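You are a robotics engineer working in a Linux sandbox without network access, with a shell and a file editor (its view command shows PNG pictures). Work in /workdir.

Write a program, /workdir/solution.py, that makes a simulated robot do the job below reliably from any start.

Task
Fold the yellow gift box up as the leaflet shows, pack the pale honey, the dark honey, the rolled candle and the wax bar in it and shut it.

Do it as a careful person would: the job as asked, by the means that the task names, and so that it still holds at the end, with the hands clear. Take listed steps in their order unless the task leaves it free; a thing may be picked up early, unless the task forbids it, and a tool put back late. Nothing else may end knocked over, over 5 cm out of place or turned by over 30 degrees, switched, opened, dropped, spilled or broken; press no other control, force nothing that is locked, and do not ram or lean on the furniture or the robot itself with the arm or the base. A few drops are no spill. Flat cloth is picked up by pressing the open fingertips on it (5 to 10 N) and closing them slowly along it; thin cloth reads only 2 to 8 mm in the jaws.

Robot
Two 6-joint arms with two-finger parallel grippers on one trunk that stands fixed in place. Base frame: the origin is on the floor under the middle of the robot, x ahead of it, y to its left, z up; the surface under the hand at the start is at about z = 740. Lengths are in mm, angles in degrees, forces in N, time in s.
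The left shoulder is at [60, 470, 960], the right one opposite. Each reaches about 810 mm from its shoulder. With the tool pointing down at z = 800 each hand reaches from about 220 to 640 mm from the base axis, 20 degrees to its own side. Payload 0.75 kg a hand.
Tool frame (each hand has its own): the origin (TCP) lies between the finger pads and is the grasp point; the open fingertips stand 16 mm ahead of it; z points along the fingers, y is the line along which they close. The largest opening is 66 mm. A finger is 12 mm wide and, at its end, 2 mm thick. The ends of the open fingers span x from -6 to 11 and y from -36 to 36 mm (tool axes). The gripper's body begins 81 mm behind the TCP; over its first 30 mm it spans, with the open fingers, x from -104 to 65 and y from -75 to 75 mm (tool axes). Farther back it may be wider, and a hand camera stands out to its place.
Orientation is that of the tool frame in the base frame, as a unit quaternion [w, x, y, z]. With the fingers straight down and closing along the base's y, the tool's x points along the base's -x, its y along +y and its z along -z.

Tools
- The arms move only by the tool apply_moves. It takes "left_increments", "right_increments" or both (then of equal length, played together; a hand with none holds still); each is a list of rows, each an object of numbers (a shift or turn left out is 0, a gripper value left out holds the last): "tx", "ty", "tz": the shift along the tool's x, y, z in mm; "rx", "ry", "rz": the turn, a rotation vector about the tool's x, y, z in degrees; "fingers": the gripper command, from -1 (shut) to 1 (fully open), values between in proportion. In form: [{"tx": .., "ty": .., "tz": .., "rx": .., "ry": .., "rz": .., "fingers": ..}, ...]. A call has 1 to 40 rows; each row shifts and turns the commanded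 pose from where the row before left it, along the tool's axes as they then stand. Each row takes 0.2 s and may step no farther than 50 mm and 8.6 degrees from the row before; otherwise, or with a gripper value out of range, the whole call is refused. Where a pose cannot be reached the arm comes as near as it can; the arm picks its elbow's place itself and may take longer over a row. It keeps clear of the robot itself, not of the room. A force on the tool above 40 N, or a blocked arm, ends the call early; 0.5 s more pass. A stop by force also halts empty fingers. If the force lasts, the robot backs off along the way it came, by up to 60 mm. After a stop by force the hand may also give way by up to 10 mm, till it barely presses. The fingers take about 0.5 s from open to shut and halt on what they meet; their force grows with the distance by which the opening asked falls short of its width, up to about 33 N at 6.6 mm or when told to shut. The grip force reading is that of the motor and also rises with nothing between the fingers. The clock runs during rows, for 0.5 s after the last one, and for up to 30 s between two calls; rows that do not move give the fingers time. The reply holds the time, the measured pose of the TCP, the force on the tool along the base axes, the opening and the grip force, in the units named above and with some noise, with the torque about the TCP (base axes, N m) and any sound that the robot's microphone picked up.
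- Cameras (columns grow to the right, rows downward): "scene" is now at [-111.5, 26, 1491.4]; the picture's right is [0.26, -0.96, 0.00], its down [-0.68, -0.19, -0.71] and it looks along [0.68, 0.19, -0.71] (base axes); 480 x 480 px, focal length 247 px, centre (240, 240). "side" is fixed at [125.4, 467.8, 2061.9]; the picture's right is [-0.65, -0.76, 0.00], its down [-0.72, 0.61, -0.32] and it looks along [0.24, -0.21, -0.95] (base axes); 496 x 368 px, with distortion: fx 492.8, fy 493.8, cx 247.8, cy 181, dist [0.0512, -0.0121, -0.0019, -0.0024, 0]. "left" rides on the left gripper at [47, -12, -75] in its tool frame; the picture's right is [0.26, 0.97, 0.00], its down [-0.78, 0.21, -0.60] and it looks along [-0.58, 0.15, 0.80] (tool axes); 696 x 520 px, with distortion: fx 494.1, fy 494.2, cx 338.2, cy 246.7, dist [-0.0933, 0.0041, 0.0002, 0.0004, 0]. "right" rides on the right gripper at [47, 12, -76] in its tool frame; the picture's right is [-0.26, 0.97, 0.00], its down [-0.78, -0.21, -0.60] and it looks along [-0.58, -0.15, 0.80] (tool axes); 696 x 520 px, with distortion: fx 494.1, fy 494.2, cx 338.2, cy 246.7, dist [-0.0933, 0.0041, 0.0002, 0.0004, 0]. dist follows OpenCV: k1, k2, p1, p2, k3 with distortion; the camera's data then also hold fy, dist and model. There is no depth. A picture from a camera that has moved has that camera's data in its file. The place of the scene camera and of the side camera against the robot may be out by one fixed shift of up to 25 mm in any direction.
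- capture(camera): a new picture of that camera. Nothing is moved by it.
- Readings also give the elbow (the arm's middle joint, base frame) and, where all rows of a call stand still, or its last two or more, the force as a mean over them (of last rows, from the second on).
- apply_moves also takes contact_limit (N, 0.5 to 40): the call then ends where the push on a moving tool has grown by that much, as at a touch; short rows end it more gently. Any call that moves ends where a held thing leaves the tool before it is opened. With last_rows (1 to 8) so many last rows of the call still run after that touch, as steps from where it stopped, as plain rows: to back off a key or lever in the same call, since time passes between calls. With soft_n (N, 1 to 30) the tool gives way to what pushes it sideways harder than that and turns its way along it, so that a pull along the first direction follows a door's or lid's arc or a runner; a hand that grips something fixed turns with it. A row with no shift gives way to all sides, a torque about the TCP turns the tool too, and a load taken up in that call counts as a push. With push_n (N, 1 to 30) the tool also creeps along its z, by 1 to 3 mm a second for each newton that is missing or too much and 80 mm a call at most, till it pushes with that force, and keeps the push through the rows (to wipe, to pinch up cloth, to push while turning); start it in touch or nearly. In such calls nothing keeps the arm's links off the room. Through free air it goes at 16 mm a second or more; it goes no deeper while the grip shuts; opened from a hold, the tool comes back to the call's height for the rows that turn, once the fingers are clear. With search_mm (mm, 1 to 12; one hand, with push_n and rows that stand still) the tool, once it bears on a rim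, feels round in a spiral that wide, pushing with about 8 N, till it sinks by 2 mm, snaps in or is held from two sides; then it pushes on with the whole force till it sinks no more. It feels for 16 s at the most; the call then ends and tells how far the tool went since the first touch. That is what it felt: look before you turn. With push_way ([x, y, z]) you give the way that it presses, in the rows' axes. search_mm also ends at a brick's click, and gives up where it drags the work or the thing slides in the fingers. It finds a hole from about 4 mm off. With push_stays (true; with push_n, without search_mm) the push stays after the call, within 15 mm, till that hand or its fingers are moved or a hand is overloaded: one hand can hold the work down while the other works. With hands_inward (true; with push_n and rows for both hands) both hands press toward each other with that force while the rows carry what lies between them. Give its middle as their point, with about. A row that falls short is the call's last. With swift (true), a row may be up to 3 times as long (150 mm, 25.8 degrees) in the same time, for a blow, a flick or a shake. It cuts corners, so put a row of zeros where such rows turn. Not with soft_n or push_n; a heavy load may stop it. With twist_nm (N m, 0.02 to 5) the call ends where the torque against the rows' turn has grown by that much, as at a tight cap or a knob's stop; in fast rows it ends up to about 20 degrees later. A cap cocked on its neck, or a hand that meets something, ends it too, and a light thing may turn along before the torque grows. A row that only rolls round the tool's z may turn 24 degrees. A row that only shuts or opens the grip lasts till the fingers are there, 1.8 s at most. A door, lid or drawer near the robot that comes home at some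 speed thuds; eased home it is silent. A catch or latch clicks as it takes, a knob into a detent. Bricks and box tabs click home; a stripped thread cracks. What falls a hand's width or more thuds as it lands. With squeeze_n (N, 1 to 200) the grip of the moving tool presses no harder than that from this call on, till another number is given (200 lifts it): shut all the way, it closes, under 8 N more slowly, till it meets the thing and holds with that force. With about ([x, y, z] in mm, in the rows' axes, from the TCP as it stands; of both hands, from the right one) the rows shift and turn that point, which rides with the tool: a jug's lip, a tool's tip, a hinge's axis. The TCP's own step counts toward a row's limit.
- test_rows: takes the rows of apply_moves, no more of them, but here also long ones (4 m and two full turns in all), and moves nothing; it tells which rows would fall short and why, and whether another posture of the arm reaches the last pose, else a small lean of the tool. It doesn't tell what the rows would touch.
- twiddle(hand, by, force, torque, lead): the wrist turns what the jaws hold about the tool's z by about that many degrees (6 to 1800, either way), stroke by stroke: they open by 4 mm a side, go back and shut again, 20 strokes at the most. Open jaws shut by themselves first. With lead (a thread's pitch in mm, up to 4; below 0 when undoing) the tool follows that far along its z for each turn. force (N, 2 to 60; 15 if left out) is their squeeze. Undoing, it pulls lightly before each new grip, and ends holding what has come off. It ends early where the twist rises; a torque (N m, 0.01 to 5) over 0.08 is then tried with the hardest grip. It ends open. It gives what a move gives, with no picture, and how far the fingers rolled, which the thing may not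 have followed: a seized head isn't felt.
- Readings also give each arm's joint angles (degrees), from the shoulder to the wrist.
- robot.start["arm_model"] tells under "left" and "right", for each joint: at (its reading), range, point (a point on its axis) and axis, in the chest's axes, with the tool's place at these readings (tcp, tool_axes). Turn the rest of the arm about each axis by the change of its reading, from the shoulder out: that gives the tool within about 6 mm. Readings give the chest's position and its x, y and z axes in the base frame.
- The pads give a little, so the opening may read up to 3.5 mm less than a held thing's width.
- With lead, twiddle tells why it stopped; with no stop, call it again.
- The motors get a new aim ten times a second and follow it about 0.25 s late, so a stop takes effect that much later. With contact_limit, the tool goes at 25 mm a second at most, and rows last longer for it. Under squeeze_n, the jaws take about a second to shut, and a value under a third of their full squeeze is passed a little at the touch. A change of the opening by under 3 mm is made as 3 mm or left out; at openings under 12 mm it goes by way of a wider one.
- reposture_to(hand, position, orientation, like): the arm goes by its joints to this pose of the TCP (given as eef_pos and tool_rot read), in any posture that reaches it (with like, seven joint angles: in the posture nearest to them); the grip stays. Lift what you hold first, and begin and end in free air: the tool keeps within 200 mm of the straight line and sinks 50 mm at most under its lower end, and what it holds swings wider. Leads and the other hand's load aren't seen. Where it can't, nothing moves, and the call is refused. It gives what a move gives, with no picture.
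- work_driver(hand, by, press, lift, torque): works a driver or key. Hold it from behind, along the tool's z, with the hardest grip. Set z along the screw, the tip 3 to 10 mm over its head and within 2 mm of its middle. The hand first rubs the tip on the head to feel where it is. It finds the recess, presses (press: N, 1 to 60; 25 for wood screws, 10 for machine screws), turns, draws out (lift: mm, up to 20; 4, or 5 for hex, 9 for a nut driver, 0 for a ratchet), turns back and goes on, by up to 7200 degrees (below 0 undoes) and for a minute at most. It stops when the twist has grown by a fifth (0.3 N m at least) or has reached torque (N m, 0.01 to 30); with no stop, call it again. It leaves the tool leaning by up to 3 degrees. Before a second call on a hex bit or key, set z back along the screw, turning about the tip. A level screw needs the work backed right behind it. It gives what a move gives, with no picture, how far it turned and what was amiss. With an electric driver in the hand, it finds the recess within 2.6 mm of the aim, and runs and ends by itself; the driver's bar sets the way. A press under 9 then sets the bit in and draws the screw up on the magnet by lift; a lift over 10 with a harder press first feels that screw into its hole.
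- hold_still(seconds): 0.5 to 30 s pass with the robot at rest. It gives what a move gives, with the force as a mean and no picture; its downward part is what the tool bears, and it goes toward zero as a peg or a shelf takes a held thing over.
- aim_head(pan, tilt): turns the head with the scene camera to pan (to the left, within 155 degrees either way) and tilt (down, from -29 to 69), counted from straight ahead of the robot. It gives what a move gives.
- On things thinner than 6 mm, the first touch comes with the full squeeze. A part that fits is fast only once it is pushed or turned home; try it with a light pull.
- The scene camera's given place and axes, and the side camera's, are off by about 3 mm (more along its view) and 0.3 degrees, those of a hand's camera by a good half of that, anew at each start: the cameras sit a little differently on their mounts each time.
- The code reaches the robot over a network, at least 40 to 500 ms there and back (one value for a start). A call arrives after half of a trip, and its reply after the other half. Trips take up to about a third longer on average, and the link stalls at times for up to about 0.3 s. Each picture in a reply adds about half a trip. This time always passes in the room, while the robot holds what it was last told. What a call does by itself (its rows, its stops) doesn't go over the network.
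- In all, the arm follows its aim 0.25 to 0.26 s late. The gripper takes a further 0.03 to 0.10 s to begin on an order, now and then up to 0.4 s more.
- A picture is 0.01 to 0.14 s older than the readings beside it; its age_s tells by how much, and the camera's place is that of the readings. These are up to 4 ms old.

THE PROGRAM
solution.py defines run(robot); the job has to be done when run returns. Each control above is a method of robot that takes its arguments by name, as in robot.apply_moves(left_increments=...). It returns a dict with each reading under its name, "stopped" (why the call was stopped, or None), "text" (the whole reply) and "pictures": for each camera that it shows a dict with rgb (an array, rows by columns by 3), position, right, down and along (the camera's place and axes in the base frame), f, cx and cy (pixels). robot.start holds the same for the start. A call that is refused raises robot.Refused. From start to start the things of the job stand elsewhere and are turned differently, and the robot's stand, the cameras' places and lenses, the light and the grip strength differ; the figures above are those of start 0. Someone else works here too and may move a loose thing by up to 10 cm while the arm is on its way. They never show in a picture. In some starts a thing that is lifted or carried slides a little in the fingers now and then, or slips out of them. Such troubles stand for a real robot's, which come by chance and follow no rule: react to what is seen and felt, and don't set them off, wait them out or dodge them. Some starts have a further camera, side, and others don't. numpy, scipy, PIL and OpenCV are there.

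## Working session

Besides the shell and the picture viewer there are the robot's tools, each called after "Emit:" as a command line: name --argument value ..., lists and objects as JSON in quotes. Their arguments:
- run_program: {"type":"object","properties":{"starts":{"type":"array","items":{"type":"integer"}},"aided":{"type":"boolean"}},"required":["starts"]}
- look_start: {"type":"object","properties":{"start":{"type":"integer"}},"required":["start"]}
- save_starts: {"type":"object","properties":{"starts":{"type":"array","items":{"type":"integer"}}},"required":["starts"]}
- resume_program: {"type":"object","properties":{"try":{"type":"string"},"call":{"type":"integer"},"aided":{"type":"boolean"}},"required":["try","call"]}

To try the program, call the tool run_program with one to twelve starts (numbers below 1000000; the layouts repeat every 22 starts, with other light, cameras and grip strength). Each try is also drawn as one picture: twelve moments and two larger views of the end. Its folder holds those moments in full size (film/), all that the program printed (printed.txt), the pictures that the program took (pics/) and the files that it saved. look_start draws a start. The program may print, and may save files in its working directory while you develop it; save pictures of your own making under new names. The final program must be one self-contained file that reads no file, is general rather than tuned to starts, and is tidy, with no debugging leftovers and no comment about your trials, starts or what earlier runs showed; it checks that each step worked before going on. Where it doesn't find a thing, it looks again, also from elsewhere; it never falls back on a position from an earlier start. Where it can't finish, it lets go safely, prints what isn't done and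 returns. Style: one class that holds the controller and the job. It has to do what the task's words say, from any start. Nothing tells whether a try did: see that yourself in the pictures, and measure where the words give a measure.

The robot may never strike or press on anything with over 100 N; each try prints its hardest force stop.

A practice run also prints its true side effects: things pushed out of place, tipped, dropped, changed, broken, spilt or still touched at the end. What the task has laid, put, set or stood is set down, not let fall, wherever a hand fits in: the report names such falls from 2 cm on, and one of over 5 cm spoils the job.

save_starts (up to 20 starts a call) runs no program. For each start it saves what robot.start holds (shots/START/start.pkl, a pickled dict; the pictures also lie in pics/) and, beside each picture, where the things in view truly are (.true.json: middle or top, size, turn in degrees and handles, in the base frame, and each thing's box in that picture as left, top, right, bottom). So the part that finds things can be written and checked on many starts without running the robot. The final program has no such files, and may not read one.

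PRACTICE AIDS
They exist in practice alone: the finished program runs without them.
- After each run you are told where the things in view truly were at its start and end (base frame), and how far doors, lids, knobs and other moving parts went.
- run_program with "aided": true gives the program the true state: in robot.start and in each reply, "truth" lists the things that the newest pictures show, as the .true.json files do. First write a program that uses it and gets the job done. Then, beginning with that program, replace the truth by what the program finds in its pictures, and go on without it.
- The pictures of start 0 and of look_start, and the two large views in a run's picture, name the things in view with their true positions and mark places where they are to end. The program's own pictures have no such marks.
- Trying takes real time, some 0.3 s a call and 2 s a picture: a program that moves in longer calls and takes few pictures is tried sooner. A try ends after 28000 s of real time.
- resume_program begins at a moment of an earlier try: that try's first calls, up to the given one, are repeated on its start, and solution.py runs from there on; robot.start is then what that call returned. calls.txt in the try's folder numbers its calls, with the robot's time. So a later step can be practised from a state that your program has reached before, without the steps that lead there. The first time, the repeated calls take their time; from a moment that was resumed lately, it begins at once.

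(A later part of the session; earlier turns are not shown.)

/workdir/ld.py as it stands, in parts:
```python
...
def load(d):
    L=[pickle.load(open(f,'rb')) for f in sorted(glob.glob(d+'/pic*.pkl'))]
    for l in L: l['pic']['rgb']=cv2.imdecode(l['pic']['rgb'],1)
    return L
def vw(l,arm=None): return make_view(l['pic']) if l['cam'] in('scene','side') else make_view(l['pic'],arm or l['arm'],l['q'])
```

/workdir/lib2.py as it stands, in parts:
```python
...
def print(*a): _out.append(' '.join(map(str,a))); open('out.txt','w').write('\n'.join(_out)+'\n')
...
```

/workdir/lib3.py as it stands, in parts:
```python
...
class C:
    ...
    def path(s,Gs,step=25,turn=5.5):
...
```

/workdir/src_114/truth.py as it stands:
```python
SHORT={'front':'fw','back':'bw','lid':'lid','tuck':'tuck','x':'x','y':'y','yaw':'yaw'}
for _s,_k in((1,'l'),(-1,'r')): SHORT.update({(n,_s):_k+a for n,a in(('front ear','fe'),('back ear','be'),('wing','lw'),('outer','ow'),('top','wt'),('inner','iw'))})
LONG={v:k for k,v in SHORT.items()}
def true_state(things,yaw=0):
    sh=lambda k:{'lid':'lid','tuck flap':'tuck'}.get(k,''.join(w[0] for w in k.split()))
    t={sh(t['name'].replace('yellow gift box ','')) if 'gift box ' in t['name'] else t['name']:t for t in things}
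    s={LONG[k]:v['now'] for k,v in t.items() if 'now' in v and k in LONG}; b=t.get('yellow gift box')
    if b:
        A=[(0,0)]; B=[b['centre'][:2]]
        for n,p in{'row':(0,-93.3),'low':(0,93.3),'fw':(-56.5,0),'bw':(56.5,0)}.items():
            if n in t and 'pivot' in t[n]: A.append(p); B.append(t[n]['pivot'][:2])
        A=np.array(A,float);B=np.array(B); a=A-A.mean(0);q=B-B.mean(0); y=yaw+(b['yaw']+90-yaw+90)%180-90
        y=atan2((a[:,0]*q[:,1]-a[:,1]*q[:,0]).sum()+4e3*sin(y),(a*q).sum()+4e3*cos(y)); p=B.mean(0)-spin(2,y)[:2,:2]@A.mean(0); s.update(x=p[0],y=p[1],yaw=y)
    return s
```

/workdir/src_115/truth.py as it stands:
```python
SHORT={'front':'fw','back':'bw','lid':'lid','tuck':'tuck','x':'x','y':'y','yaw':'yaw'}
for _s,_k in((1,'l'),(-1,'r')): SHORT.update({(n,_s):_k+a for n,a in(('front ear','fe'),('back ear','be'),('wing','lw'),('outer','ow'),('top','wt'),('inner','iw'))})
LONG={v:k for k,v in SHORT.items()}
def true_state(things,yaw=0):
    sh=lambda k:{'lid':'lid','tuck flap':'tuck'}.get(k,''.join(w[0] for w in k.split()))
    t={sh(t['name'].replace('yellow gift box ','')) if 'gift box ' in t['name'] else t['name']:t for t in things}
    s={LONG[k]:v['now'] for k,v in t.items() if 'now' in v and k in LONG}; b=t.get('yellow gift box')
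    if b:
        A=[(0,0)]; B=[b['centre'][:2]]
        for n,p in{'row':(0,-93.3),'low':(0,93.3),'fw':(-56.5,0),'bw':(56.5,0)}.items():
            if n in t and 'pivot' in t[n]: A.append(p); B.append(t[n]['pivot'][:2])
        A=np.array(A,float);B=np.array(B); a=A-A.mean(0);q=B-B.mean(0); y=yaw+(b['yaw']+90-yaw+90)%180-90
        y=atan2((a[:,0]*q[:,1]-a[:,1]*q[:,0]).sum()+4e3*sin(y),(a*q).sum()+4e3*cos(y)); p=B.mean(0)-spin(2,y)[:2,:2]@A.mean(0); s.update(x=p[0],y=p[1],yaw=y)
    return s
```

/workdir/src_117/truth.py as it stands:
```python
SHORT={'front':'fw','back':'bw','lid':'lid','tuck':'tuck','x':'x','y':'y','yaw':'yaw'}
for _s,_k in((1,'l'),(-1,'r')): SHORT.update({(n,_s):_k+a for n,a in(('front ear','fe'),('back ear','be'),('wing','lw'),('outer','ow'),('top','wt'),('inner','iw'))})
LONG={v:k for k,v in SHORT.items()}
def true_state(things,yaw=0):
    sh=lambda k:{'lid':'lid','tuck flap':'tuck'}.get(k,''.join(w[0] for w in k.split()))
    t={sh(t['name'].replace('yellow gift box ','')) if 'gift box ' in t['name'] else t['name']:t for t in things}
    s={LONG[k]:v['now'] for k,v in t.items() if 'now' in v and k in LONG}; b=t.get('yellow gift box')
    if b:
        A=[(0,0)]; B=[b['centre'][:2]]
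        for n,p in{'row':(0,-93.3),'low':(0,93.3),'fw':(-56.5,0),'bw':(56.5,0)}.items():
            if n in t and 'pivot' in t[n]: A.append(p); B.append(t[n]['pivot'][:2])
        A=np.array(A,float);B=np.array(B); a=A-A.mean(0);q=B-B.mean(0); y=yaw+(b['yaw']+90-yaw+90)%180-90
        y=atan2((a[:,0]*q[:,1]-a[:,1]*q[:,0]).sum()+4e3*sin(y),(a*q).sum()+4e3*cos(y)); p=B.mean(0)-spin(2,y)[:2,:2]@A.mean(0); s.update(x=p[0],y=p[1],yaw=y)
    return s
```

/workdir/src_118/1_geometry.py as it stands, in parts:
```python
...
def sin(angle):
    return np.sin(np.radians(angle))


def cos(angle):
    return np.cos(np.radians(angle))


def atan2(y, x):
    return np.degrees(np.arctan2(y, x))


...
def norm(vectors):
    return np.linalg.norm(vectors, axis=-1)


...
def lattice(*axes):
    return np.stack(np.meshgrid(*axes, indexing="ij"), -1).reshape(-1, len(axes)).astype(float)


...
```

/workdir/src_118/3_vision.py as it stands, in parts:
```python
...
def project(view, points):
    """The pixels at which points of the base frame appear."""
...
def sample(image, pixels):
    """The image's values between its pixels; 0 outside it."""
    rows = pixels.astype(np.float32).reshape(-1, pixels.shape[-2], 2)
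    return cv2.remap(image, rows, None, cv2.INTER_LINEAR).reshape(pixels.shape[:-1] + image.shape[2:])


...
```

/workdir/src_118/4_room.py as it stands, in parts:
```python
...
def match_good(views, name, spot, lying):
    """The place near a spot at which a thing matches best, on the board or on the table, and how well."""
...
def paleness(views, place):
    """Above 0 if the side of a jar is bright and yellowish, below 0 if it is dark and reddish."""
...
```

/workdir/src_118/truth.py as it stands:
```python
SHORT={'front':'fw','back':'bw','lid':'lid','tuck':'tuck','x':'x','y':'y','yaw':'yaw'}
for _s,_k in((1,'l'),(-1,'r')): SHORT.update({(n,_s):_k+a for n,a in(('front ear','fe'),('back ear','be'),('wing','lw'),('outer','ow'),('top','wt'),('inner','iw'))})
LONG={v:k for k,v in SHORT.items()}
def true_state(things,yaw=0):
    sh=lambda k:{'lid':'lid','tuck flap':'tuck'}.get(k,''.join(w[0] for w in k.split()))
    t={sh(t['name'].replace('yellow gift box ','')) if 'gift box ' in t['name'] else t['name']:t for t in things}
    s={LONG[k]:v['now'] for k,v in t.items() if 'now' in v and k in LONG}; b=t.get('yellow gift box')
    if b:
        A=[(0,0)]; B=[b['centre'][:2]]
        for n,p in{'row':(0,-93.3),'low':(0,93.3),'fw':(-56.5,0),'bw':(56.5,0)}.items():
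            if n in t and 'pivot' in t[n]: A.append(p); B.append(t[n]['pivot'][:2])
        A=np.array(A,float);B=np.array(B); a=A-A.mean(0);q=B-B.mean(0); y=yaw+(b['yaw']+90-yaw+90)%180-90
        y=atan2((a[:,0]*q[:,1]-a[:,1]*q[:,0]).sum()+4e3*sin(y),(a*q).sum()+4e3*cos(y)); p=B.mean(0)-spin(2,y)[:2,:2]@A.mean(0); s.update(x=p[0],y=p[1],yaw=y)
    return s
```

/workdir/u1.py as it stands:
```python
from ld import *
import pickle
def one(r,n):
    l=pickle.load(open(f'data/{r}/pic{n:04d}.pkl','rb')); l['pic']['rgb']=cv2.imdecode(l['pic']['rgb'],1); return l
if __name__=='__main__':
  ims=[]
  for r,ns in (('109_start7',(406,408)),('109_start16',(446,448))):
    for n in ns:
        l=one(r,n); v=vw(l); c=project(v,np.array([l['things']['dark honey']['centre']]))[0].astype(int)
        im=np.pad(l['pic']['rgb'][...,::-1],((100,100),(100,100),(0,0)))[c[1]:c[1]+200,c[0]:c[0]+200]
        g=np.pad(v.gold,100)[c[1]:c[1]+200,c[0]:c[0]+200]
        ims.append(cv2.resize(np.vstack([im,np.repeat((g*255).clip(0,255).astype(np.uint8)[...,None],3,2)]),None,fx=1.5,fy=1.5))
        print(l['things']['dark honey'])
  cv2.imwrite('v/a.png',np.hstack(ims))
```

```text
truly, at the start (base frame, mm): yellow gift box middle [405.0, 355.0, 741.0], turned -104.0 degrees; pale honey middle [451.0, -22.0, 767.0], turned 71.0 degrees; yellow gift box inside top [409.0, 354.0, 743.0], turned -104.0 degrees; dark honey middle [478.0, 53.0, 767.0], turned 71.0 degrees; rolled candle middle [546.0, -56.0, 765.0], turned 71.0 degrees; wax bar middle [572.0, 20.0, 758.0], turned 161.0 degrees; yellow gift box back wall middle [490.0, 333.0, 741.0], turned to -0.0 degrees (shut 90.0, open 0.0); yellow gift box right inner wall middle [357.0, 167.0, 741.0], turned to 0.0 degrees (shut 90.0, open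 0.0); honey gift fittings board middle [512.0, -1.0, 744.0], turned 71.0 degrees; yellow gift box left outer wall middle [435.0, 476.0, 741.0], turned to -0.0 degrees (shut 90.0, open 0.0); yellow gift box left back ear middle [517.0, 445.0, 741.0], turned to 0.0 degrees (shut 90.0, open 0.0); yellow gift box front wall middle [320.0, 376.0, 741.0], turned to 0.0 degrees (shut 90.0, open 0.0); yellow gift box right wall top middle [366.0, 200.0, 741.0], turned to 0.0 degrees (shut 90.0, open 0.0); yellow gift box left wall top middle [444.0, 510.0, 741.0], turned to 0.0 degrees (shut 90.0, open 0.0); yellow gift box left front ear middle [349.0, 488.0, 741.0], turned to -0.0 degrees (shut 90.0, open 0.0); yellow gift box lid middle [574.0, 312.0, 741.0], turned to -0.0 degrees (shut 90.0, open 0.0)
truly, at the end (base frame, mm): yellow gift box middle [428.0, 282.0, 741.0], turned -55.0 degrees; pale honey middle [471.0, 259.0, 762.0], turned 144.0 degrees; yellow gift box inside top [431.0, 284.0, 743.0], turned -55.0 degrees; dark honey middle [443.0, 305.0, 762.0], turned 175.0 degrees; rolled candle middle [430.0, 262.0, 760.0], turned -179.0 degrees; wax bar middle [401.0, 320.0, 753.0], turned -143.0 degrees; yellow gift box left wall top middle [376.0, 355.0, 804.0], turned to 93.4 degrees (shut 90.0, open 0.0); yellow gift box lid middle [428.0, 282.0, 802.0], turned to 91.0 degrees (shut 90.0, open 0.0); yellow gift box left lid wing middle [382.0, 349.0, 779.0], turned to 90.9 degrees (shut 90.0, open 0.0); yellow gift box left front ear middle [350.0, 337.0, 772.0], turned to 89.5 degrees (shut 90.0, open 0.0); yellow gift box left outer wall middle [374.0, 358.0, 773.0], turned to 89.6 degrees (shut 90.0, open 0.0); yellow gift box left inner wall middle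 [378.0, 352.0, 773.0], turned to 86.0 degrees (shut 90.0, open 0.0); yellow gift box left back ear middle [402.0, 373.0, 771.0], turned to 89.5 degrees (shut 90.0, open 0.0); yellow gift box front wall middle [382.0, 249.0, 773.0], turned to 89.3 degrees (shut 90.0, open 0.0); yellow gift box tuck flap middle [384.0, 251.0, 772.0], turned to 88.6 degrees (shut 90.0, open 0.0); yellow gift box back wall middle [474.0, 314.0, 773.0], turned to 91.1 degrees (shut 90.0, open 0.0)
truly, parts that move: yellow gift box back wall turns from 90 (shut) to 0 (open) degrees: -0 at the start, -0 to 146.4 on the way, 91.1 at the end; yellow gift box right inner wall turns from 90 (shut) to 0 (open) degrees: 0 at the start, -0.2 to 104.8 on the way, 86.1 at the end; yellow gift box left outer wall turns from 90 (shut) to 0 (open) degrees: -0 at the start, -0 to 90.4 on the way, 89.6 at the end; yellow gift box left back ear turns from 90 (shut) to 0 (open) degrees: 0 at the start, -22.3 to 145.5 on the way, 89.5 at the end; yellow gift box front wall turns from 90 (shut) to 0 (open) degrees: 0 at the start, -0.5 to 146 on the way, 89.3 at the end; yellow gift box right wall top turns from 90 (shut) to 0 (open) degrees: 0 at the start, -0.3 to 99.4 on the way, 93.2 at the end; yellow gift box left wall top turns from 90 (shut) to 0 (open) degrees: 0 at the start, 0 to 97.6 on the way, 93.4 at the end; yellow gift box left front ear turns from 90 (shut) to 0 (open) degrees: -0 at the start, -21.1 to 151.5 on the way, 89.5 at the end

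start 109: the program ran to its end; ended at 1309 s after 591 calls; force stops 0; side effects: none; picture: runs/118_start109/film.png
truly, at the start (base frame, mm): yellow gift box middle [442.0, 200.0, 741.0], turned -66.0 degrees; pale honey middle [338.0, -250.0, 767.0], turned 97.0 degrees; yellow gift box inside top [445.0, 201.0, 743.0], turned -66.0 degrees; dark honey middle [328.0, -170.0, 767.0], turned 97.0 degrees; rolled candle middle [437.0, -238.0, 765.0], turned 97.0 degrees; wax bar middle [427.0, -159.0, 758.0], turned -173.0 degrees; honey gift fittings board middle [382.0, -204.0, 744.0], turned 97.0 degrees; yellow gift box front wall middle [361.0, 165.0, 741.0], turned to 0.0 degrees (shut 90.0, open 0.0); yellow gift box right front ear middle [408.0, 60.0, 741.0], turned to -0.0 degrees (shut 90.0, open 0.0); yellow gift box left front ear middle [316.0, 270.0, 741.0], turned to -0.0 degrees (shut 90.0, open 0.0); yellow gift box right outer wall middle [492.0, 85.0, 741.0], turned to -0.0 degrees (shut 90.0, open 0.0); yellow gift box right inner wall middle [520.0, 22.0, 741.0], turned to 0.0 degrees (shut 90.0, open 0.0); yellow gift box right wall top middle [506.0, 54.0, 741.0], turned to 0.0 degrees (shut 90.0, open 0.0); yellow gift box left outer wall middle [391.0, 314.0, 741.0], turned to -0.0 degrees (shut 90.0, open 0.0); yellow gift box left wall top middle [377.0, 346.0, 741.0], turned to 0.0 degrees (shut 90.0, open 0.0); yellow gift box back wall middle [522.0, 235.0, 741.0], turned to -0.0 degrees (shut 90.0, open 0.0)
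truly, at the end (base frame, mm): yellow gift box middle [455.0, 261.0, 741.0], turned -63.0 degrees; pale honey middle [494.0, 232.0, 762.0], turned 44.0 degrees; yellow gift box inside top [459.0, 263.0, 743.0], turned -63.0 degrees; dark honey middle [473.0, 277.0, 762.0], turned -166.0 degrees; rolled candle middle [451.0, 240.0, 760.0], turned -91.0 degrees; wax bar middle [433.0, 301.0, 753.0], turned 28.0 degrees; yellow gift box left wall top middle [415.0, 342.0, 804.0], turned to 92.8 degrees (shut 90.0, open 0.0); yellow gift box lid middle [456.0, 261.0, 803.0], turned to 90.4 degrees (shut 90.0, open 0.0); yellow gift box left front ear middle [387.0, 327.0, 772.0], turned to 89.5 degrees (shut 90.0, open 0.0); yellow gift box left lid wing middle [419.0, 334.0, 780.0], turned to 91.2 degrees (shut 90.0, open 0.0); yellow gift box left outer wall middle [414.0, 345.0, 773.0], turned to 89.6 degrees (shut 90.0, open 0.0); yellow gift box left inner wall middle [417.0, 338.0, 773.0], turned to 86.5 degrees (shut 90.0, open 0.0); yellow gift box tuck flap middle [407.0, 237.0, 773.0], turned to 89.2 degrees (shut 90.0, open 0.0); yellow gift box front wall middle [404.0, 236.0, 773.0], turned to 89.2 degrees (shut 90.0, open 0.0); yellow gift box left back ear middle [443.0, 355.0, 771.0], turned to 89.5 degrees (shut 90.0, open 0.0); yellow gift box right wall top middle [496.0, 180.0, 804.0], turned to 93.4 degrees (shut 90.0, open 0.0)
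truly, parts that move: yellow gift box front wall turns from 90 (shut) to 0 (open) degrees: 0 at the start, 0 to 148.3 on the way, 89.2 at the end; yellow gift box right front ear turns from 90 (shut) to 0 (open) degrees: -0 at the start, -12.8 to 157.7 on the way, 89.5 at the end; yellow gift box left front ear turns from 90 (shut) to 0 (open) degrees: -0 at the start, -27.4 to 155.9 on the way, 89.5 at the end; yellow gift box right outer wall turns from 90 (shut) to 0 (open) degrees: -0 at the start, -0 to 90.4 on the way, 89.6 at the end; yellow gift box right inner wall turns from 90 (shut) to 0 (open) degrees: 0 at the start, -0.1 to 103.1 on the way, 85.9 at the end; yellow gift box right wall top turns from 90 (shut) to 0 (open) degrees: 0 at the start, 0 to 99.7 on the way, 93.4 at the end; yellow gift box left outer wall turns from 90 (shut) to 0 (open) degrees: -0 at the start, -0 to 90.4 on the way, 89.6 at the end; yellow gift box left wall top turns from 90 (shut) to 0 (open) degrees: 0 at the start, 0 to 98.9 on the way, 92.8 at the end
```

```bash
cd /workdir && cp solution.py final_118.py && ls runs/118_start104 runs/118_start104/pics | tail -50 | tr '\n' ' '; tail -130 runs/118_start104/calls.txt | cut -c1-110 | head -70
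```

```text
318_left.json 318_left.png 348_left.json 348_left.png 378_left.json 378_left.png 397_left.json 397_left.png 408_left.json 408_left.png 411_right.json 411_right.png 413_right.json 413_right.png 416_right.json 416_right.png 427_left.json 427_left.png 429_left.json 429_left.png 431_left.json 431_left.png 437_left.json 437_left.png 441_right.json 441_right.png 443_right.json 443_right.png 445_right.json 445_right.png 447_right.json 447_right.png 449_right.json 449_right.png 462_left.json 462_left.png 464_left.json 464_left.png 470_left.json 470_left.png 473_left.json 473_left.png 475_left.json 475_left.png 481_left.json 481_left.png 485_left.json 485_left.png 487_left.json 487_left.png 311 761.0 s apply_moves
312 763.2 s apply_moves
313 766.8 s apply_moves
314 769.0 s apply_moves
315 773.4 s apply_moves
316 776.5 s apply_moves
317 781.0 s apply_moves
318 783.2 s apply_moves
319 785.9 s apply_moves
320 788.1 s apply_moves
321 790.3 s apply_moves
322 793.3 s apply_moves
323 795.5 s apply_moves
324 797.8 s apply_moves
325 800.3 s apply_moves
326 802.5 s apply_moves
327 805.0 s apply_moves
328 809.9 s apply_moves
329 812.7 s apply_moves
330 814.9 s apply_moves
331 817.9 s apply_moves
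332 818.1 s capture
333 822.1 s apply_moves
334 823.1 s apply_moves
335 824.1 s apply_moves
336 825.9 s apply_moves
337 827.1 s apply_moves
338 828.3 s apply_moves
339 829.5 s apply_moves
340 831.1 s apply_moves
341 835.5 s apply_moves
342 836.5 s apply_moves
343 837.5 s apply_moves
344 839.2 s apply_moves
345 840.5 s apply_moves
346 841.6 s apply_moves
347 842.9 s apply_moves
348 844.4 s apply_moves
349 847.5 s apply_moves
350 847.8 s capture
351 854.0 s apply_moves
352 855.0 s apply_moves
353 856.0 s apply_moves
354 857.0 s apply_moves
355 858.8 s apply_moves
356 859.8 s apply_moves
357 863.4 s apply_moves
358 865.4 s apply_moves
359 866.6 s apply_moves
360 870.1 s apply_moves
361 870.3 s capture
362 874.2 s apply_moves
363 878.1 s apply_moves
364 878.4 s capture
365 882.2 s apply_moves
366 882.5 s capture
367 888.1 s apply_moves
368 888.4 s capture
369 890.2 s apply_moves
370 891.2 s apply_moves
371 892.3 s apply_moves
372 894.9 s apply_moves
373 900.5 s apply_moves
374 901.7 s apply_moves
375 903.3 s apply_moves
376 905.3 s reposture_to
377 906.3 s apply_moves
378 908.5 s apply_moves
379 908.8 s capture
380 914.1 s apply_moves
```

View /workdir/runs/118_start104/film.png

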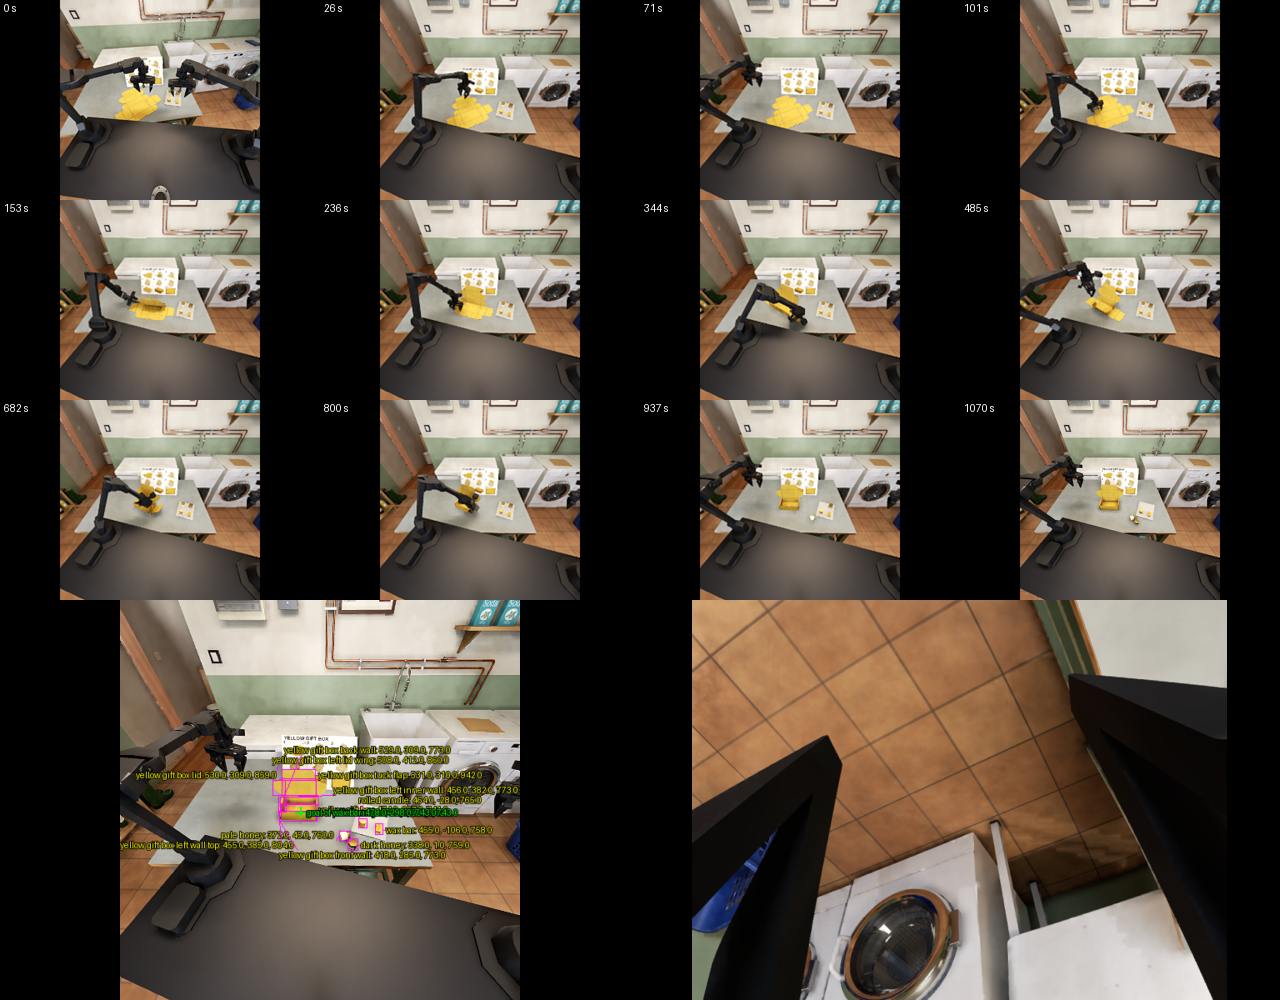

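```bash
cd /workdir && cat > up.py <<'E'
import sys,cv2,glob,numpy as np
run=sys.argv[1]; a,b=int(sys.argv[2]),int(sys.argv[3]); cols=int(sys.argv[4]) if len(sys.argv)>4 else 5
fs=[f for f in sorted(glob.glob(f'runs/{run}/pics/*.png')) if a<=int(f.split('/')[-1].split('_')[0])<=b]
w=1400//cols; h=w*520//696
ims=[]
for f in fs:
    im=cv2.resize(cv2.imread(f),(w,h),interpolation=cv2.INTER_AREA); cv2.putText(im,f.split('/')[-1][:-4],(4,16),0,.5,(0,0,255),1); ims.append(im)
while len(ims)%cols: ims.append(ims[0]*0)
cv2.imwrite('v/a.png',np.vstack([np.hstack(ims[i:i+cols]) for i in range(0,len(ims),cols)]))
E
python3 up.py 118_start104 411 487; cat src/4_room.py
```

```text
# ---------------------------------------------------------------- seeing the room

BOARD, BOARD_SPOTS = 8, lattice((-40, 40), (-50, 50), [0])
LEAFLET_LEAN, LEAFLET_WIDTH, LEAFLET_DEPTH, LEAFLET_HEIGHT = 36, 420, 193, 265
MAP_X, MAP_Y = np.arange(0, 1000, 5), np.arange(-700, 900, 5)
MAP = lattice(MAP_X, MAP_Y, [TABLE_Z]).reshape(len(MAP_X), len(MAP_Y), 3)


def find_pattern(image, outlines):
    """The place on the map at which flat shapes cover an image's high values best, and how well they do."""
    image, best = np.pad(image, 62), (None, -np.inf)
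    for yaw in range(-180, 180, 3):
        shape = np.zeros((125, 125), np.float32)
        for outline in outlines:
            cv2.fillConvexPoly(shape, (apply(turn(Z, yaw), outline)[:, 1::-1] / 5 + 62).round().astype(np.int32), 1)
        agreement = cv2.matchTemplate(image, 2 * shape - cv2.dilate(shape, np.ones((7, 7))), cv2.TM_CCORR) / shape.sum()
        i, j = np.unravel_index(agreement.argmax(), agreement.shape)
        best = max(best, (np.array([MAP_X[i], MAP_Y[j], yaw], float), agreement[i, j]), key=lambda option: option[1])
    return best


def find_blank(view):
    return find_pattern(sample(view.card, project(view, MAP)), [panel.corners for panel in PANELS.values()])


def free_spots(tint):
    """How much each place of a map looks like a small tinted thing that stands free."""
    return cv2.blur(tint, (5, 5)) - cv2.medianBlur((255 * tint).astype(np.uint8), 17) / np.float32(255) * 1.5


def yellow_spots(view):
    return free_spots(sample(view.gold, project(view, MAP + 35 * Z)))


def find_board(view):
    """The place of the board, told by the four things on it, and how clearly the three faintest of them show."""
    spots = yellow_spots(view)
    places = lattice(MAP_X[::2], MAP_Y[::2], range(0, 180, 10))
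    cells = ((apply(on_table(part), BOARD_SPOTS)[..., 1::-1] - (MAP_Y[0], MAP_X[0])) / 5 for part in np.array_split(places, 20))
    scores = np.concatenate([np.sort(sample(spots, part))[:, :3].mean(1) for part in cells])
    return places[scores.argmax()], scores.max()


def resting(name, place):
    """The pose of a thing at a place: x, y, yaw, the height of what it rests on, and whether it lies on its side."""
    tipped = shift(z=GOODS[name].width / 2) @ turn(Y, 90) @ shift(z=-GOODS[name].grip[2])
    return shift(z=place[3]) @ on_table(place[:3]) @ (tipped if place[4] else SAME)


def body(name, place, whole):
    """Points round a thing, or round its yellow part alone."""
    solid = GOODS[name].solid
    return apply(resting(name, place), np.vstack([solid, solid * (1, 1, 0)]) if whole else solid)


def outline_match(views, name, place, bands):
    """What share of a thing's outline shows, tested at these distances in pixels to either side.

    It is the outline of the yellow part of a standing thing, and that of the whole of a lying one.
    """
    solid = body(name, place, place[4])
    total = shown = 0
    for view in views:
        image = view.colour if place[4] else view.gold
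        hull = cv2.convexHull(project(view, solid).astype(np.float32))[:, 0]
        hull = np.vstack([hull, hull[:1]])
        run = np.r_[0, np.cumsum(norm(np.diff(hull, axis=0)))]
        points = np.stack([np.interp(np.linspace(0, run[-1], 60, endpoint=False), run, values) for values in hull.T], 1)
        normals = unit((np.roll(points, -1, 0) - np.roll(points, 1, 0)) @ [[0, -1], [1, 0]])
        inside, outside = (sample(image, points + way * normals * np.reshape(bands, (-1, 1, 1))) for way in (-1, 1))
        seen = sample(view.open, points)
        total, shown = total + (np.tanh(5 * (inside - outside)) * seen).mean(), shown + seen.mean()
    return total / max(shown, .9 - .3 * place[4])


def lid_shows(views, name, place):
    """How yellow the upper side of a lying thing is at its top end."""
    points = apply(resting(name, place), drum(GOODS[name].width / 2, [GOODS[name].solid[:, 2].max() - 4]))
    return np.mean([sample(view.tint, project(view, points[points[:, 2] > points[:, 2].mean() + 8])) for view in views])


def match_good(views, name, spot, lying):
    """The place near a spot at which a thing matches best, on the board or on the table, and how well."""
    matches = []
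    for yaw, height in lattice(range(0, 360, 45) if lying else (0, 60, 120) if name == "wax bar" else [0], (0, BOARD)):
        place = np.r_[spot[:2] - 10 * lying * np.array([cos(yaw), sin(yaw)]), yaw, height, lying]
        for bands, step in ((3, 7, 12), 6), ((1.5, 3), 1):
            place, score = climb(lambda at: outline_match(views, name, at, bands), place, (step, step, 2 * step, 0, 0), 3)
        matches.append((place, score + (lying and lid_shows(views, name, place))))
    place, _ = max(matches, key=lambda match: match[1])
    clear = [view for view in views if sample(view.open, project(view, body(name, place, lying))).mean() > .8 - .3 * lying]
    scores = [climb(lambda at: outline_match([view], name, at, (1.5, 3)) - .02 * norm(at - place), place, (1, 1, 0, 0, 0), 2)[1]
              for view in clear]
    return place, np.mean(scores or [0])


def still_there(view, name, place):
    """Whether a close view shows a thing within a few millimetres of its place."""
    nearby = place + lattice((-4, 0, 4), (-4, 0, 4), [0], (-2, 2), [0])
    return max(outline_match([view], name, spot, (4, 8, 14)) for spot in nearby) > (.35 if place[4] else .45)


def paleness(views, place):
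    """Above 0 if the side of a jar is bright and yellowish, below 0 if it is dark and reddish."""
    points = apply(resting("pale honey", place), drum(18, (14, 18, 22, 26)))
    values = [[0]]
    for view in views:
        pixels = project(view, points[unit(points[:, :2] - place[:2]) @ unit(view.camera[:2, 3] - place[:2]) > .5])
        red, green, _ = sample(view.rgb, pixels)[sample(view.open, pixels) > .9].T
        values.append(green / (red + 5) + green / 255 - 1.07)
    return np.median(np.concatenate(values))


def peaks_near(spots, least, middle):
    return MAP[(spots > least) & (spots == cv2.dilate(spots, np.ones((11, 11)))) & (norm(MAP[..., :2] - middle[:2]) < 220)]


def find_lying(views, name, middle, others):
    """The place, under its name, at which the views show a round thing on its side; the other things are blotted out."""
    for view in views:
        for other, place in others.items():
            hull = cv2.convexHull(project(view, body(other, place, True)).astype(np.int32))
            cv2.polylines(cv2.fillConvexPoly(view.open, hull, 0), [hull], True, 0, 7)
    colours = [sample(view.colour * view.open, project(view, MAP + 25 * Z)).clip(0, 1) for view in views]
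    peaks = peaks_near(np.mean([free_spots(colour) for colour in colours], 0), .2, middle)
    matches = [match_good(views, name, peak, True) for peak in peaks]
    matches = [(place, score) for place, score in matches if score > .6 and lid_shows(views, name, place) > .25]
    return {name: max(matches, key=lambda match: match[1])[0]} if matches else {}


def find_goods(views, names, middle):
    """The places of those of the named things that the views show standing round a point."""
    peaks = peaks_near(np.max([yellow_spots(view) for view in views], 0), .1, middle)
    matches = [[match_good(views, name, peak, False) for peak in peaks] for name in names]
    merits = [[max(score, .53) + paleness(views, place) * {"pale honey": .1, "dark honey": -.1}.get(name, 0) * (score > .53)
               for place, score in row] for name, row in zip(names, matches)]
    pairs = zip(*linear_sum_assignment(np.array(merits), maximize=True))
    return {names[row]: matches[row][column][0] for row, column in pairs if matches[row][column][1] > .53}


def board_under(goods, guess):
    """The place of the board that puts most of the goods on their spots."""
    def nearness(place):
        spots = apply(on_table(place), BOARD_SPOTS)[:, :2]
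        return -sum(np.log(25 + norm(spots - good[:2]).min() ** 2) for good in goods.values())

    return max((climb(nearness, guess + (0, 0, yaw), (8, 8, 8), 4) for yaw in range(0, 180, 30)), key=lambda peak: peak[1])[0]


def leaflet_likeness(views, places, pitch):
    """How well a leaflet, white with three rows of three yellow drawings, fits the views with its foot at each place."""
    across, up = lattice(np.arange(-200, 201, pitch), np.arange(5, 280, pitch)).T
    aside, above = abs(wrap(across * 360 / 135)) * 135 / 360, abs(wrap((up - 49) * 360 / 92)) * 92 / 360
    drawn = np.where(up < 95, (aside / 53) ** 3 + (above / 34) ** 3 < 1, .6 * (np.hypot(aside / 31, above / 36) < 1))
    points = apply(on_table(places), np.c_[up * sin(LEAFLET_LEAN), across, up * cos(LEAFLET_LEAN)])
    total = shown = 0
    for view in views:
        tint, seen = (sample(image, project(view, points)) for image in (view.tint, view.open))
        count = seen.sum(-1, keepdims=True) + 1e-6
        a, b = (seen * (values - (values * seen).sum(-1, keepdims=True) / count) for values in (tint, drawn))
        total = total + count[..., 0] * (a * b).sum(-1) / np.sqrt((a * a + 1e-3 * seen).sum(-1) * (b * b).sum(-1) + 1e-6)
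        shown = shown + count[..., 0]
    return total / (shown + .15 * len(drawn))


def find_leaflet(view):
    places = lattice(np.arange(400, 950, 20), np.arange(-300, 700, 20), np.arange(-45, 46, 15))
    scores = np.concatenate([leaflet_likeness([view], part, 20) for part in np.array_split(places, 20)])
    peaks = [climb(lambda place: leaflet_likeness([view], place, 10), places[index], (8, 8, 4), 3)
             for index in np.argsort(-scores)[:12]]
    return max(peaks, key=lambda peak: peak[1])


def find_table(view, inside):
    """The outline of the part of the table that the view shows round a point on it, as rows (nx, ny, offset)."""
    rgb, card = (sample(image, project(view, MAP)) for image in (view.rgb, view.card))
    grey = (rgb.min(2) > .72 * rgb.max(2)) & (rgb.max(2) > 95)
    top = cv2.morphologyEx((grey | (card > 0)).astype(np.uint8), cv2.MORPH_CLOSE, np.ones((3, 3)))
    top = cv2.morphologyEx(top * (MAP[..., 0] > 230), cv2.MORPH_OPEN, np.ones((7, 7)))
    labels = cv2.connectedComponents(top)[1]
    label = np.bincount(labels[(norm(MAP[..., :2] - inside) < 150) & (top > 0)]).argmax()
    return ConvexHull(MAP[labels == label][:, :2]).equations


def gap_to_tray(points):
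    """How far points of the box frame keep from the folded box and its upright lid."""
    blocks = ((0, 0, 0), (60, 96, 66)), ((80, 0, 0), (26, 138, 232))
    return np.min([(abs(points - middle) - half).max(-1) for middle, half in blocks], 0)


def clearance(room, points):
    """How far each point keeps from the leaflet, the goods, their board, the robot's deck and the left arm's foot."""
    height = points[..., 2] - TABLE_Z
    deck = np.maximum(points[..., 0] - 185, np.maximum(height - 93, 40 - height))
    foot = np.maximum(norm(points[..., :2] - (60, 470)) - 90, 40 - height)
    behind, across, _ = np.moveaxis(apply(invert(on_table(room.leaflet)), points), -1, 0)
    leaflet = np.max([height * sin(LEAFLET_LEAN) - behind * cos(LEAFLET_LEAN), -behind, behind - LEAFLET_DEPTH,
                      abs(across) - LEAFLET_WIDTH / 2, height - LEAFLET_HEIGHT], 0)
    gaps = [deck, foot, leaflet] + [np.maximum(norm(points[..., :2] - place[:2]) - 22, 2 * (height - place[3] - 39))
                                    for place in room.goods.values()]
    if room.board is not None:
        beside = (abs(apply(invert(on_table(room.board)), points)[..., :2]) - (80, 100)).max(-1)
        gaps.append(np.maximum(beside, 5 * (height - BOARD)))
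    return np.min(gaps, 0)
```

View /workdir/v/a.png

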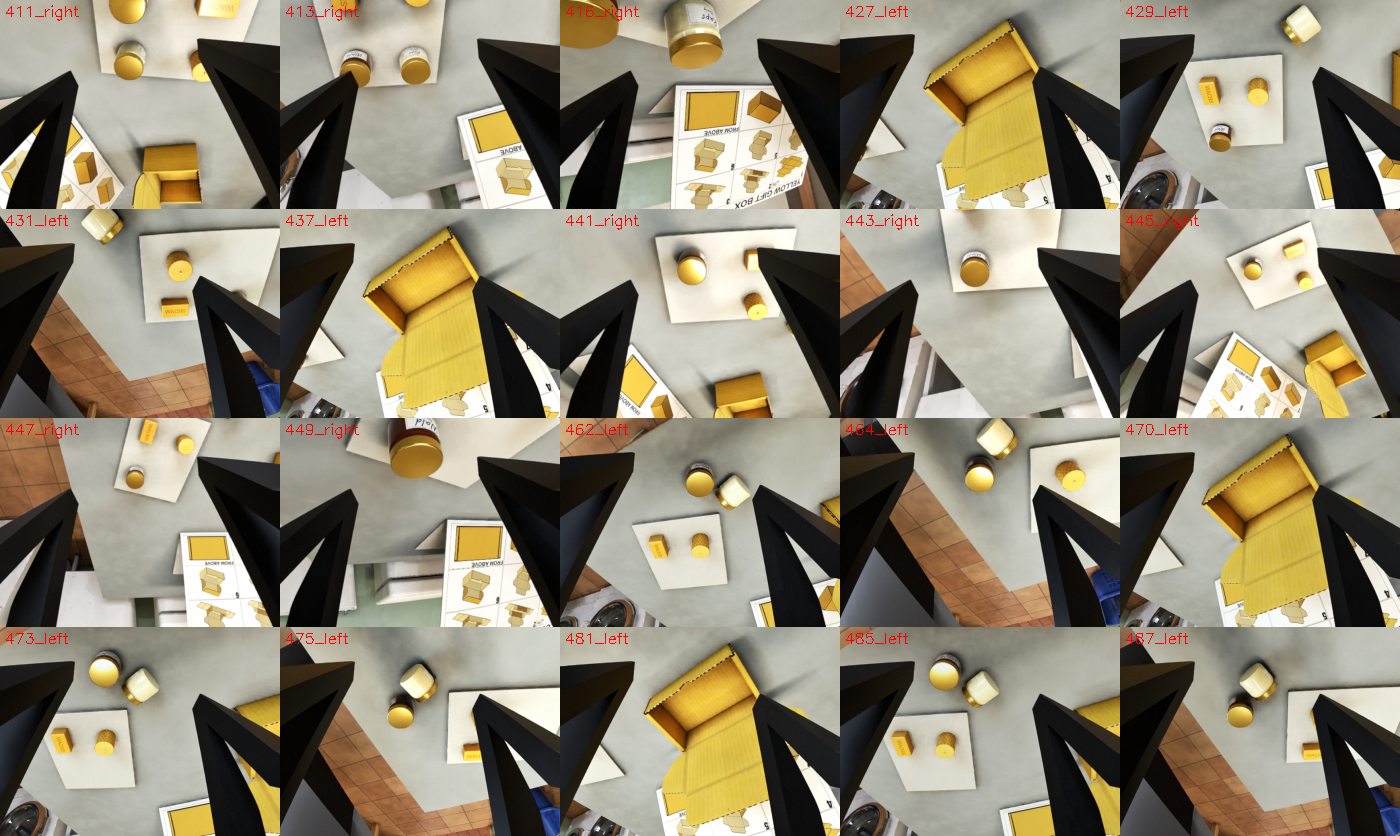

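```bash
cd /workdir && cat src/3_vision.py | sed -n 1,90p; ls data | sed 's/_.*//' | sort -n | uniq -c | tail -22 | tr '\n' ' '; cat st.py; ls *.py | tr '\n' ' '
```

```text
# ---------------------------------------------------------------- seeing the box

# What the open fingers hide from the left hand's camera, as directions in that camera's frame.
FINGER_SHADOWS = [[(.5, .8), (.31, -.05), (.35, -.14), (1., .18), (1., .8)],
                  [(-.8, .8), (-.32, -.2), (-.32, -.31), (-1., -.3), (-1., .8)]]
WARM_GREY = np.float32([1.02, 1, .95])
JITTER_SPREAD = np.r_[[.7] * 3, [.15] * 3]
LOOSE = {"x": 50, "y": 50, "yaw": 20}


def project(view, points):
    """The pixels at which points of the base frame appear."""
    x, y, z = np.moveaxis(apply(invert(view.camera), points), -1, 0)
    x, y = x / np.maximum(z, 1), y / np.maximum(z, 1)
    k1, k2, p1, p2, k3 = view.distortion
    r = np.minimum(x * x + y * y, 2)
    gain = 1 + k1 * r + k2 * r ** 2 + k3 * r ** 3
    bent = [x * gain + 2 * p1 * x * y + p2 * (r + 2 * x * x), y * gain + p1 * (r + 2 * y * y) + 2 * p2 * x * y]
    return np.clip(np.stack(bent, -1) * view.focal + view.centre, -3000, 3000)


def sample(image, pixels):
    """The image's values between its pixels; 0 outside it."""
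    rows = pixels.astype(np.float32).reshape(-1, pixels.shape[-2], 2)
    return cv2.remap(image, rows, None, cv2.INTER_LINEAR).reshape(pixels.shape[:-1] + image.shape[2:])


def camera_pose(picture):
    axes = np.array([picture["right"], picture["down"], picture["along"]]).T
    return frame(Rotation.from_matrix(axes).as_matrix(), picture["position"])


def make_view(picture, arm=None, q=None):
    """A picture with its camera, how yellow it is, and where it shows card (1), none (-1) or only the robot (0).

    Its `gold` is its yellow tint together with the white gleams on the jars' lids.
    """
    rgb = picture["rgb"].astype(np.float32)
    cast = np.median(np.vstack([rgb[(rgb.min(2) > .6 * rgb.max(2)) & (rgb.max(2) > 90)], np.ones((500, 3), np.float32)]), 0)
    rgb *= cast[1] / cast * WARM_GREY
    yellow = np.maximum(np.minimum(rgb[..., 0], 1.15 * rgb[..., 1]) - rgb[..., 2], 0)
    view = SimpleNamespace(
        rgb=rgb, yellow=cv2.GaussianBlur(yellow, (0, 0), .8), camera=camera_pose(picture), arm=arm, q=q,
        focal=np.array([picture["f"], picture.get("fy", picture["f"])]), centre=np.array([picture["cx"], picture["cy"]]),
        distortion=np.array(picture.get("dist", [0] * 5), float), jitter=np.zeros(6))
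    hidden = np.zeros(yellow.shape, np.uint8)
    if arm is None:
        hidden[rgb.max(2) < 85] = 1
    else:
        for shadow in FINGER_SHADOWS:
            points = 100 * np.c_[np.array(shadow) * (-arm.sign, 1), np.ones(len(shadow))]
            cv2.fillPoly(hidden, [project(view, apply(view.camera, points)).astype(np.int32)], 1)
        mount_camera(view)
        deck = lattice(range(0, 186, 5), range(-100, 700, 5), [TABLE_Z + 93])
        for spot, depth in zip(project(view, deck).astype(int).tolist(), apply(invert(view.camera), deck)[:, 2]):
            cv2.circle(hidden, spot, int(2000 / max(depth, 50)), 1, -1)
        hidden = cv2.dilate(hidden, np.ones((25, 25), np.uint8))
    hidden[:4] = hidden[-4:] = hidden[:, :4] = hidden[:, -4:] = 1
    view.open = 1 - hidden.astype(np.float32)
    view.tint, view.colour = yellow / (rgb.max(2) + 30), (rgb[..., 0] - rgb[..., 2]) / np.minimum(rgb.max(2) + 30, 140)
    _, patches, sizes, _ = cv2.connectedComponentsWithStats((picture["rgb"][..., :2].min(2) > 244).astype(np.uint8))
    view.gold = np.maximum(view.tint, np.float32(.55) * (sizes[patches, 4] < (.16 * picture["f"]) ** 2) * (arm is not None))
    view.card = np.clip((view.tint - .37) / .1, -1, 1) * view.open
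    return view


def mount_camera(view):
    errors = view.arm.errors
    mount = view.arm.mount @ nudge(errors[9:12] + view.jitter[:3], errors[12:] + view.jitter[3:])
    view.camera = tip_at(view.arm, view.q) @ invert(TIP) @ mount


def silhouette(view, poses, scale=1):
    corners = [apply(pose, panel.corners) for pose, panel in zip(poses, PANELS.values())]
    pixels = ((project(view, np.vstack(corners)) + .5) / scale - .5) * 8
    mask = np.zeros(np.array(view.card.shape) // scale, np.uint8)
    for outline in np.split(pixels.astype(np.int32), np.cumsum([len(c) for c in corners])[:-1]):
        cv2.fillConvexPoly(mask, outline, 1, shift=3)
    return mask


def climb(score, start, steps, rounds):
    """A pattern search for the nearest peak of a score; the steps are halved from round to round."""
    best, top = np.array(start, float), score(start)
    moves = np.array([way * move for way in (1., -1.) for move in np.diag(steps) if move.any()])
    for _ in range(rounds):
        improved = True
        while improved:
            improved = False
            for move in moves:
      1 rooms.pkl       1 003.pkl       1 096.pkl       6 097       5 098       4 099       4 100       1 102       1 103       1 104       3 105       4 106       1 107      10 108      10 109       1 110       4 111      10 112       3 113      10 114      10 115       3 117 from ld import *
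def state(run,n):
    j=GiftBoxJob.__new__(GiftBoxJob); j.__dict__.update(pickle.loads(pickle.load(open(glob.glob(f'/workdir/*/{run}/states.pkl')[0],'rb'))[n])); return j
dry.py e1.py e2.py ed.py final_118.py lay.py ld.py lib0.py lib1.py lib2.py lib3.py man.py man_old.py ov.py plot.py seg.py show.py solution.py st.py t.py t1.py t10.py t11.py t12.py t13.py t14.py t15.py t16.py t17.py t18.py t2.py t2_.py t3.py t4.py t5.py t6.py t7.py t8.py t9.py tb.py u1.py u10.py u11.py u12.py u13.py u14.py u15.py u16.py u2.py u3.py u4.py u5.py u6.py u7.py u8.py u9.py up.py 
```

```bash
cd /workdir && cat ld.py; cat u10.py; cat u16.py | head -40; nproc; free -g | head -2
```

```text
import glob,pickle,time,sys
exec(compile(''.join(open(_f).read() for _f in sorted(glob.glob('/workdir/src/[0-9]*.py'))),'solution.py','exec'))
from plot import grid
np.set_printoptions(precision=1,suppress=True,linewidth=200)
exec(open('/workdir/src/truth.py').read())
def mkarm(start,h):
    import lib3
    k=lib3.Kin(start,h); return SimpleNamespace(name=h,sign=k.sg,shoulder=k.o,limits=k.rng,errors=np.zeros(15),mount=invert(lib3.tool(start,h))@camera_pose(start['pictures'][h]))
def readq(arm,r):
    import lib3
    return nearest_joints(arm,lib3.tool(r,arm.name),lib3.joints(r,arm.name))
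def draw(v,flip=True):
    im=(v.rgb[...,::-1]*(.6+.4*v.open[...,None])).astype(np.uint8).copy(); e=v.edges
    for p,n,f,m in zip(e.pixel,e.normal,e.found,e.miss): cv2.circle(im,tuple(((p+n*m)*8).astype(int).tolist()),10,(255,0,0) if f and abs(m)<2 else (0,0,255),-1,16,3)
    return im[::-1,::-1].copy() if flip else im
def load(d):
    L=[pickle.load(open(f,'rb')) for f in sorted(glob.glob(d+'/pic*.pkl'))]
    for l in L: l['pic']['rgb']=cv2.imdecode(l['pic']['rgb'],1)
    return L
def vw(l,arm=None): return make_view(l['pic']) if l['cam'] in('scene','side') else make_view(l['pic'],arm or l['arm'],l['q'])
from u1 import *
import sys
r=sys.argv[1]; ns=eval(sys.argv[2])
ims=[cv2.resize(one(r,n)['pic']['rgb'][...,::-1],None,fx=.75,fy=.75) for n in ns]
while len(ims)%2 and len(ims)>1: ims.append(ims[0]*0)
cv2.imwrite('v/a.png',np.vstack([np.hstack(ims[i:i+2]) for i in range(0,len(ims),2)]))
from u1 import *
from st import state
import re
cases=[('115_start52',(403,405)),('115_start52',(407,409)),('115_start52',(411,413))]
for r in ['109_start7','109_start16','113_start7','113_start18','113_start22']:
    fs=sorted(glob.glob(f'data/{r}/pic*.pkl')); ls=[pickle.load(open(f,'rb')) for f in fs]
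    ls=[l for l in ls if 'look_at_goods' in l['stack']]
    cases+=[(r,(a['n'],b['n'])) for a,b in zip(ls[::2],ls[1::2]) if any(60<b['things'].get(k,{}).get('tilt',0)<120 for k in b['room'].goods)][:4]
for r,ns in cases:
    L=[one(r,n) for n in ns]; views=[vw(l) for l in L]; G=L[0]['room'].goods
    name=next(k for k in G if 60<L[1]['things'].get(k,{}).get('tilt',0)<120); mid=G[name]
    found=find_goods(views,list(G),mid); f=find_lying(views,name,mid,found)
    print(r,ns,name,name in found,L[1]['things'][name]['centre'],f.get(name), f and round(match_good(views,name,f[name],True)[1],2))
    if ns[0]==403:
        j=state(r,384); j.room.goods.update(found); j.room.goods.update(f); print([j.best_grip(a,name)[0] for a in (j.left,j.right)])
2
               total        used        free      shared  buff/cache   available
Mem:               3           0           3           0           0           3
```

```bash
cd /workdir && cat u1.py; cat > w1.py <<'E'
from u1 import *
import os
out=[]
for d in sorted(glob.glob('data/1[01]*_start*'))[int(sys.argv[1])::2]:
    r=os.path.basename(d)
    ls=[]
    for f in sorted(glob.glob(d+'/pic*.pkl')):
        l=pickle.load(open(f,'rb'))
        if 'look_at_goods' in l['stack']: ls.append(l)
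    for a,b in zip(ls[::2],ls[1::2]):
        names=[k for k in('pale honey','dark honey') if k in b['things'] and (k in b['room'].goods or not b['room'].goods) and b['things'][k].get('tilt',0)<10 and k in b['seen']+a['seen']]
        if not names: continue
        views=[vw(one(r,l['n'])) for l in (a,b)]
        for k in names:
            place,sc=match_good(views,k,np.array(b['things'][k]['centre']),False)
            if sc<.53: continue
            rec=[]
            for v in views:
                h=atan2(*(v.camera[:2,3]-place[:2])[::-1])
                ang,z=np.moveaxis(lattice(range(-75,76,5),range(0,40,1)).reshape(31,40,2),-1,0)
                pts=np.stack([18.5*cos(ang+h)+place[0],18.5*sin(ang+h)+place[1],z+place[3]+740],-1)
                px=project(v,pts); d3=v.camera[:3,3]-np.r_[place[:2],760]
                rec.append((sample(v.rgb,px),sample(v.open,px),atan2(norm(d3[:2]),d3[2])))
            out.append(dict(r=r,n=a['n'],k=k,place=place,rec=rec,p=paleness(views,place)))
pickle.dump(out,open(f'/tmp/jars{sys.argv[1]}.pkl','wb'))
E
(python3 w1.py 0 & python3 w1.py 1; wait); cat > w2.py <<'E'
from ld import *
J=sum((pickle.load(open(f'/tmp/jars{i}.pkl','rb')) for i in (0,1)),[])
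rows=[]
for k in('pale honey','dark honey'):
    js=[j for j in J if j['k']==k]; p=np.array([j['p'] for j in js]); print(k,len(js),np.percentile(p,[0,1,5,25,50,75,95,99,100]).round(2).tolist())
    js=sorted(js,key=lambda j:j['p']); js=js[::max(1,len(js)//40)][:40]
    ts=[np.pad(np.vstack([(r[0]*(.3+.7*r[1][...,None])).transpose(1,0,2)[::-1] for r in j['rec']]),((2,2),(2,2),(0,0))) for j in js]
    rows+=[np.hstack(ts[:20]),np.hstack(ts[20:40])]
cv2.imwrite('v/a.png',cv2.resize(np.vstack(rows)[...,::-1].clip(0,255).astype(np.uint8),None,fx=2,fy=2))
E
python3 w2.py
```

```text
from ld import *
import pickle
def one(r,n):
    l=pickle.load(open(f'data/{r}/pic{n:04d}.pkl','rb')); l['pic']['rgb']=cv2.imdecode(l['pic']['rgb'],1); return l
if __name__=='__main__':
  ims=[]
  for r,ns in (('109_start7',(406,408)),('109_start16',(446,448))):
    for n in ns:
        l=one(r,n); v=vw(l); c=project(v,np.array([l['things']['dark honey']['centre']]))[0].astype(int)
        im=np.pad(l['pic']['rgb'][...,::-1],((100,100),(100,100),(0,0)))[c[1]:c[1]+200,c[0]:c[0]+200]
        g=np.pad(v.gold,100)[c[1]:c[1]+200,c[0]:c[0]+200]
        ims.append(cv2.resize(np.vstack([im,np.repeat((g*255).clip(0,255).astype(np.uint8)[...,None],3,2)]),None,fx=1.5,fy=1.5))
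        print(l['things']['dark honey'])
  cv2.imwrite('v/a.png',np.hstack(ims))
pale honey 149 [-0.05, 0.0, 0.09, 0.32, 0.46, 0.58, 0.67, 0.72, 0.76]
dark honey 252 [-0.63, -0.61, -0.5, -0.37, -0.26, -0.17, 0.0, 0.14, 0.52]
```

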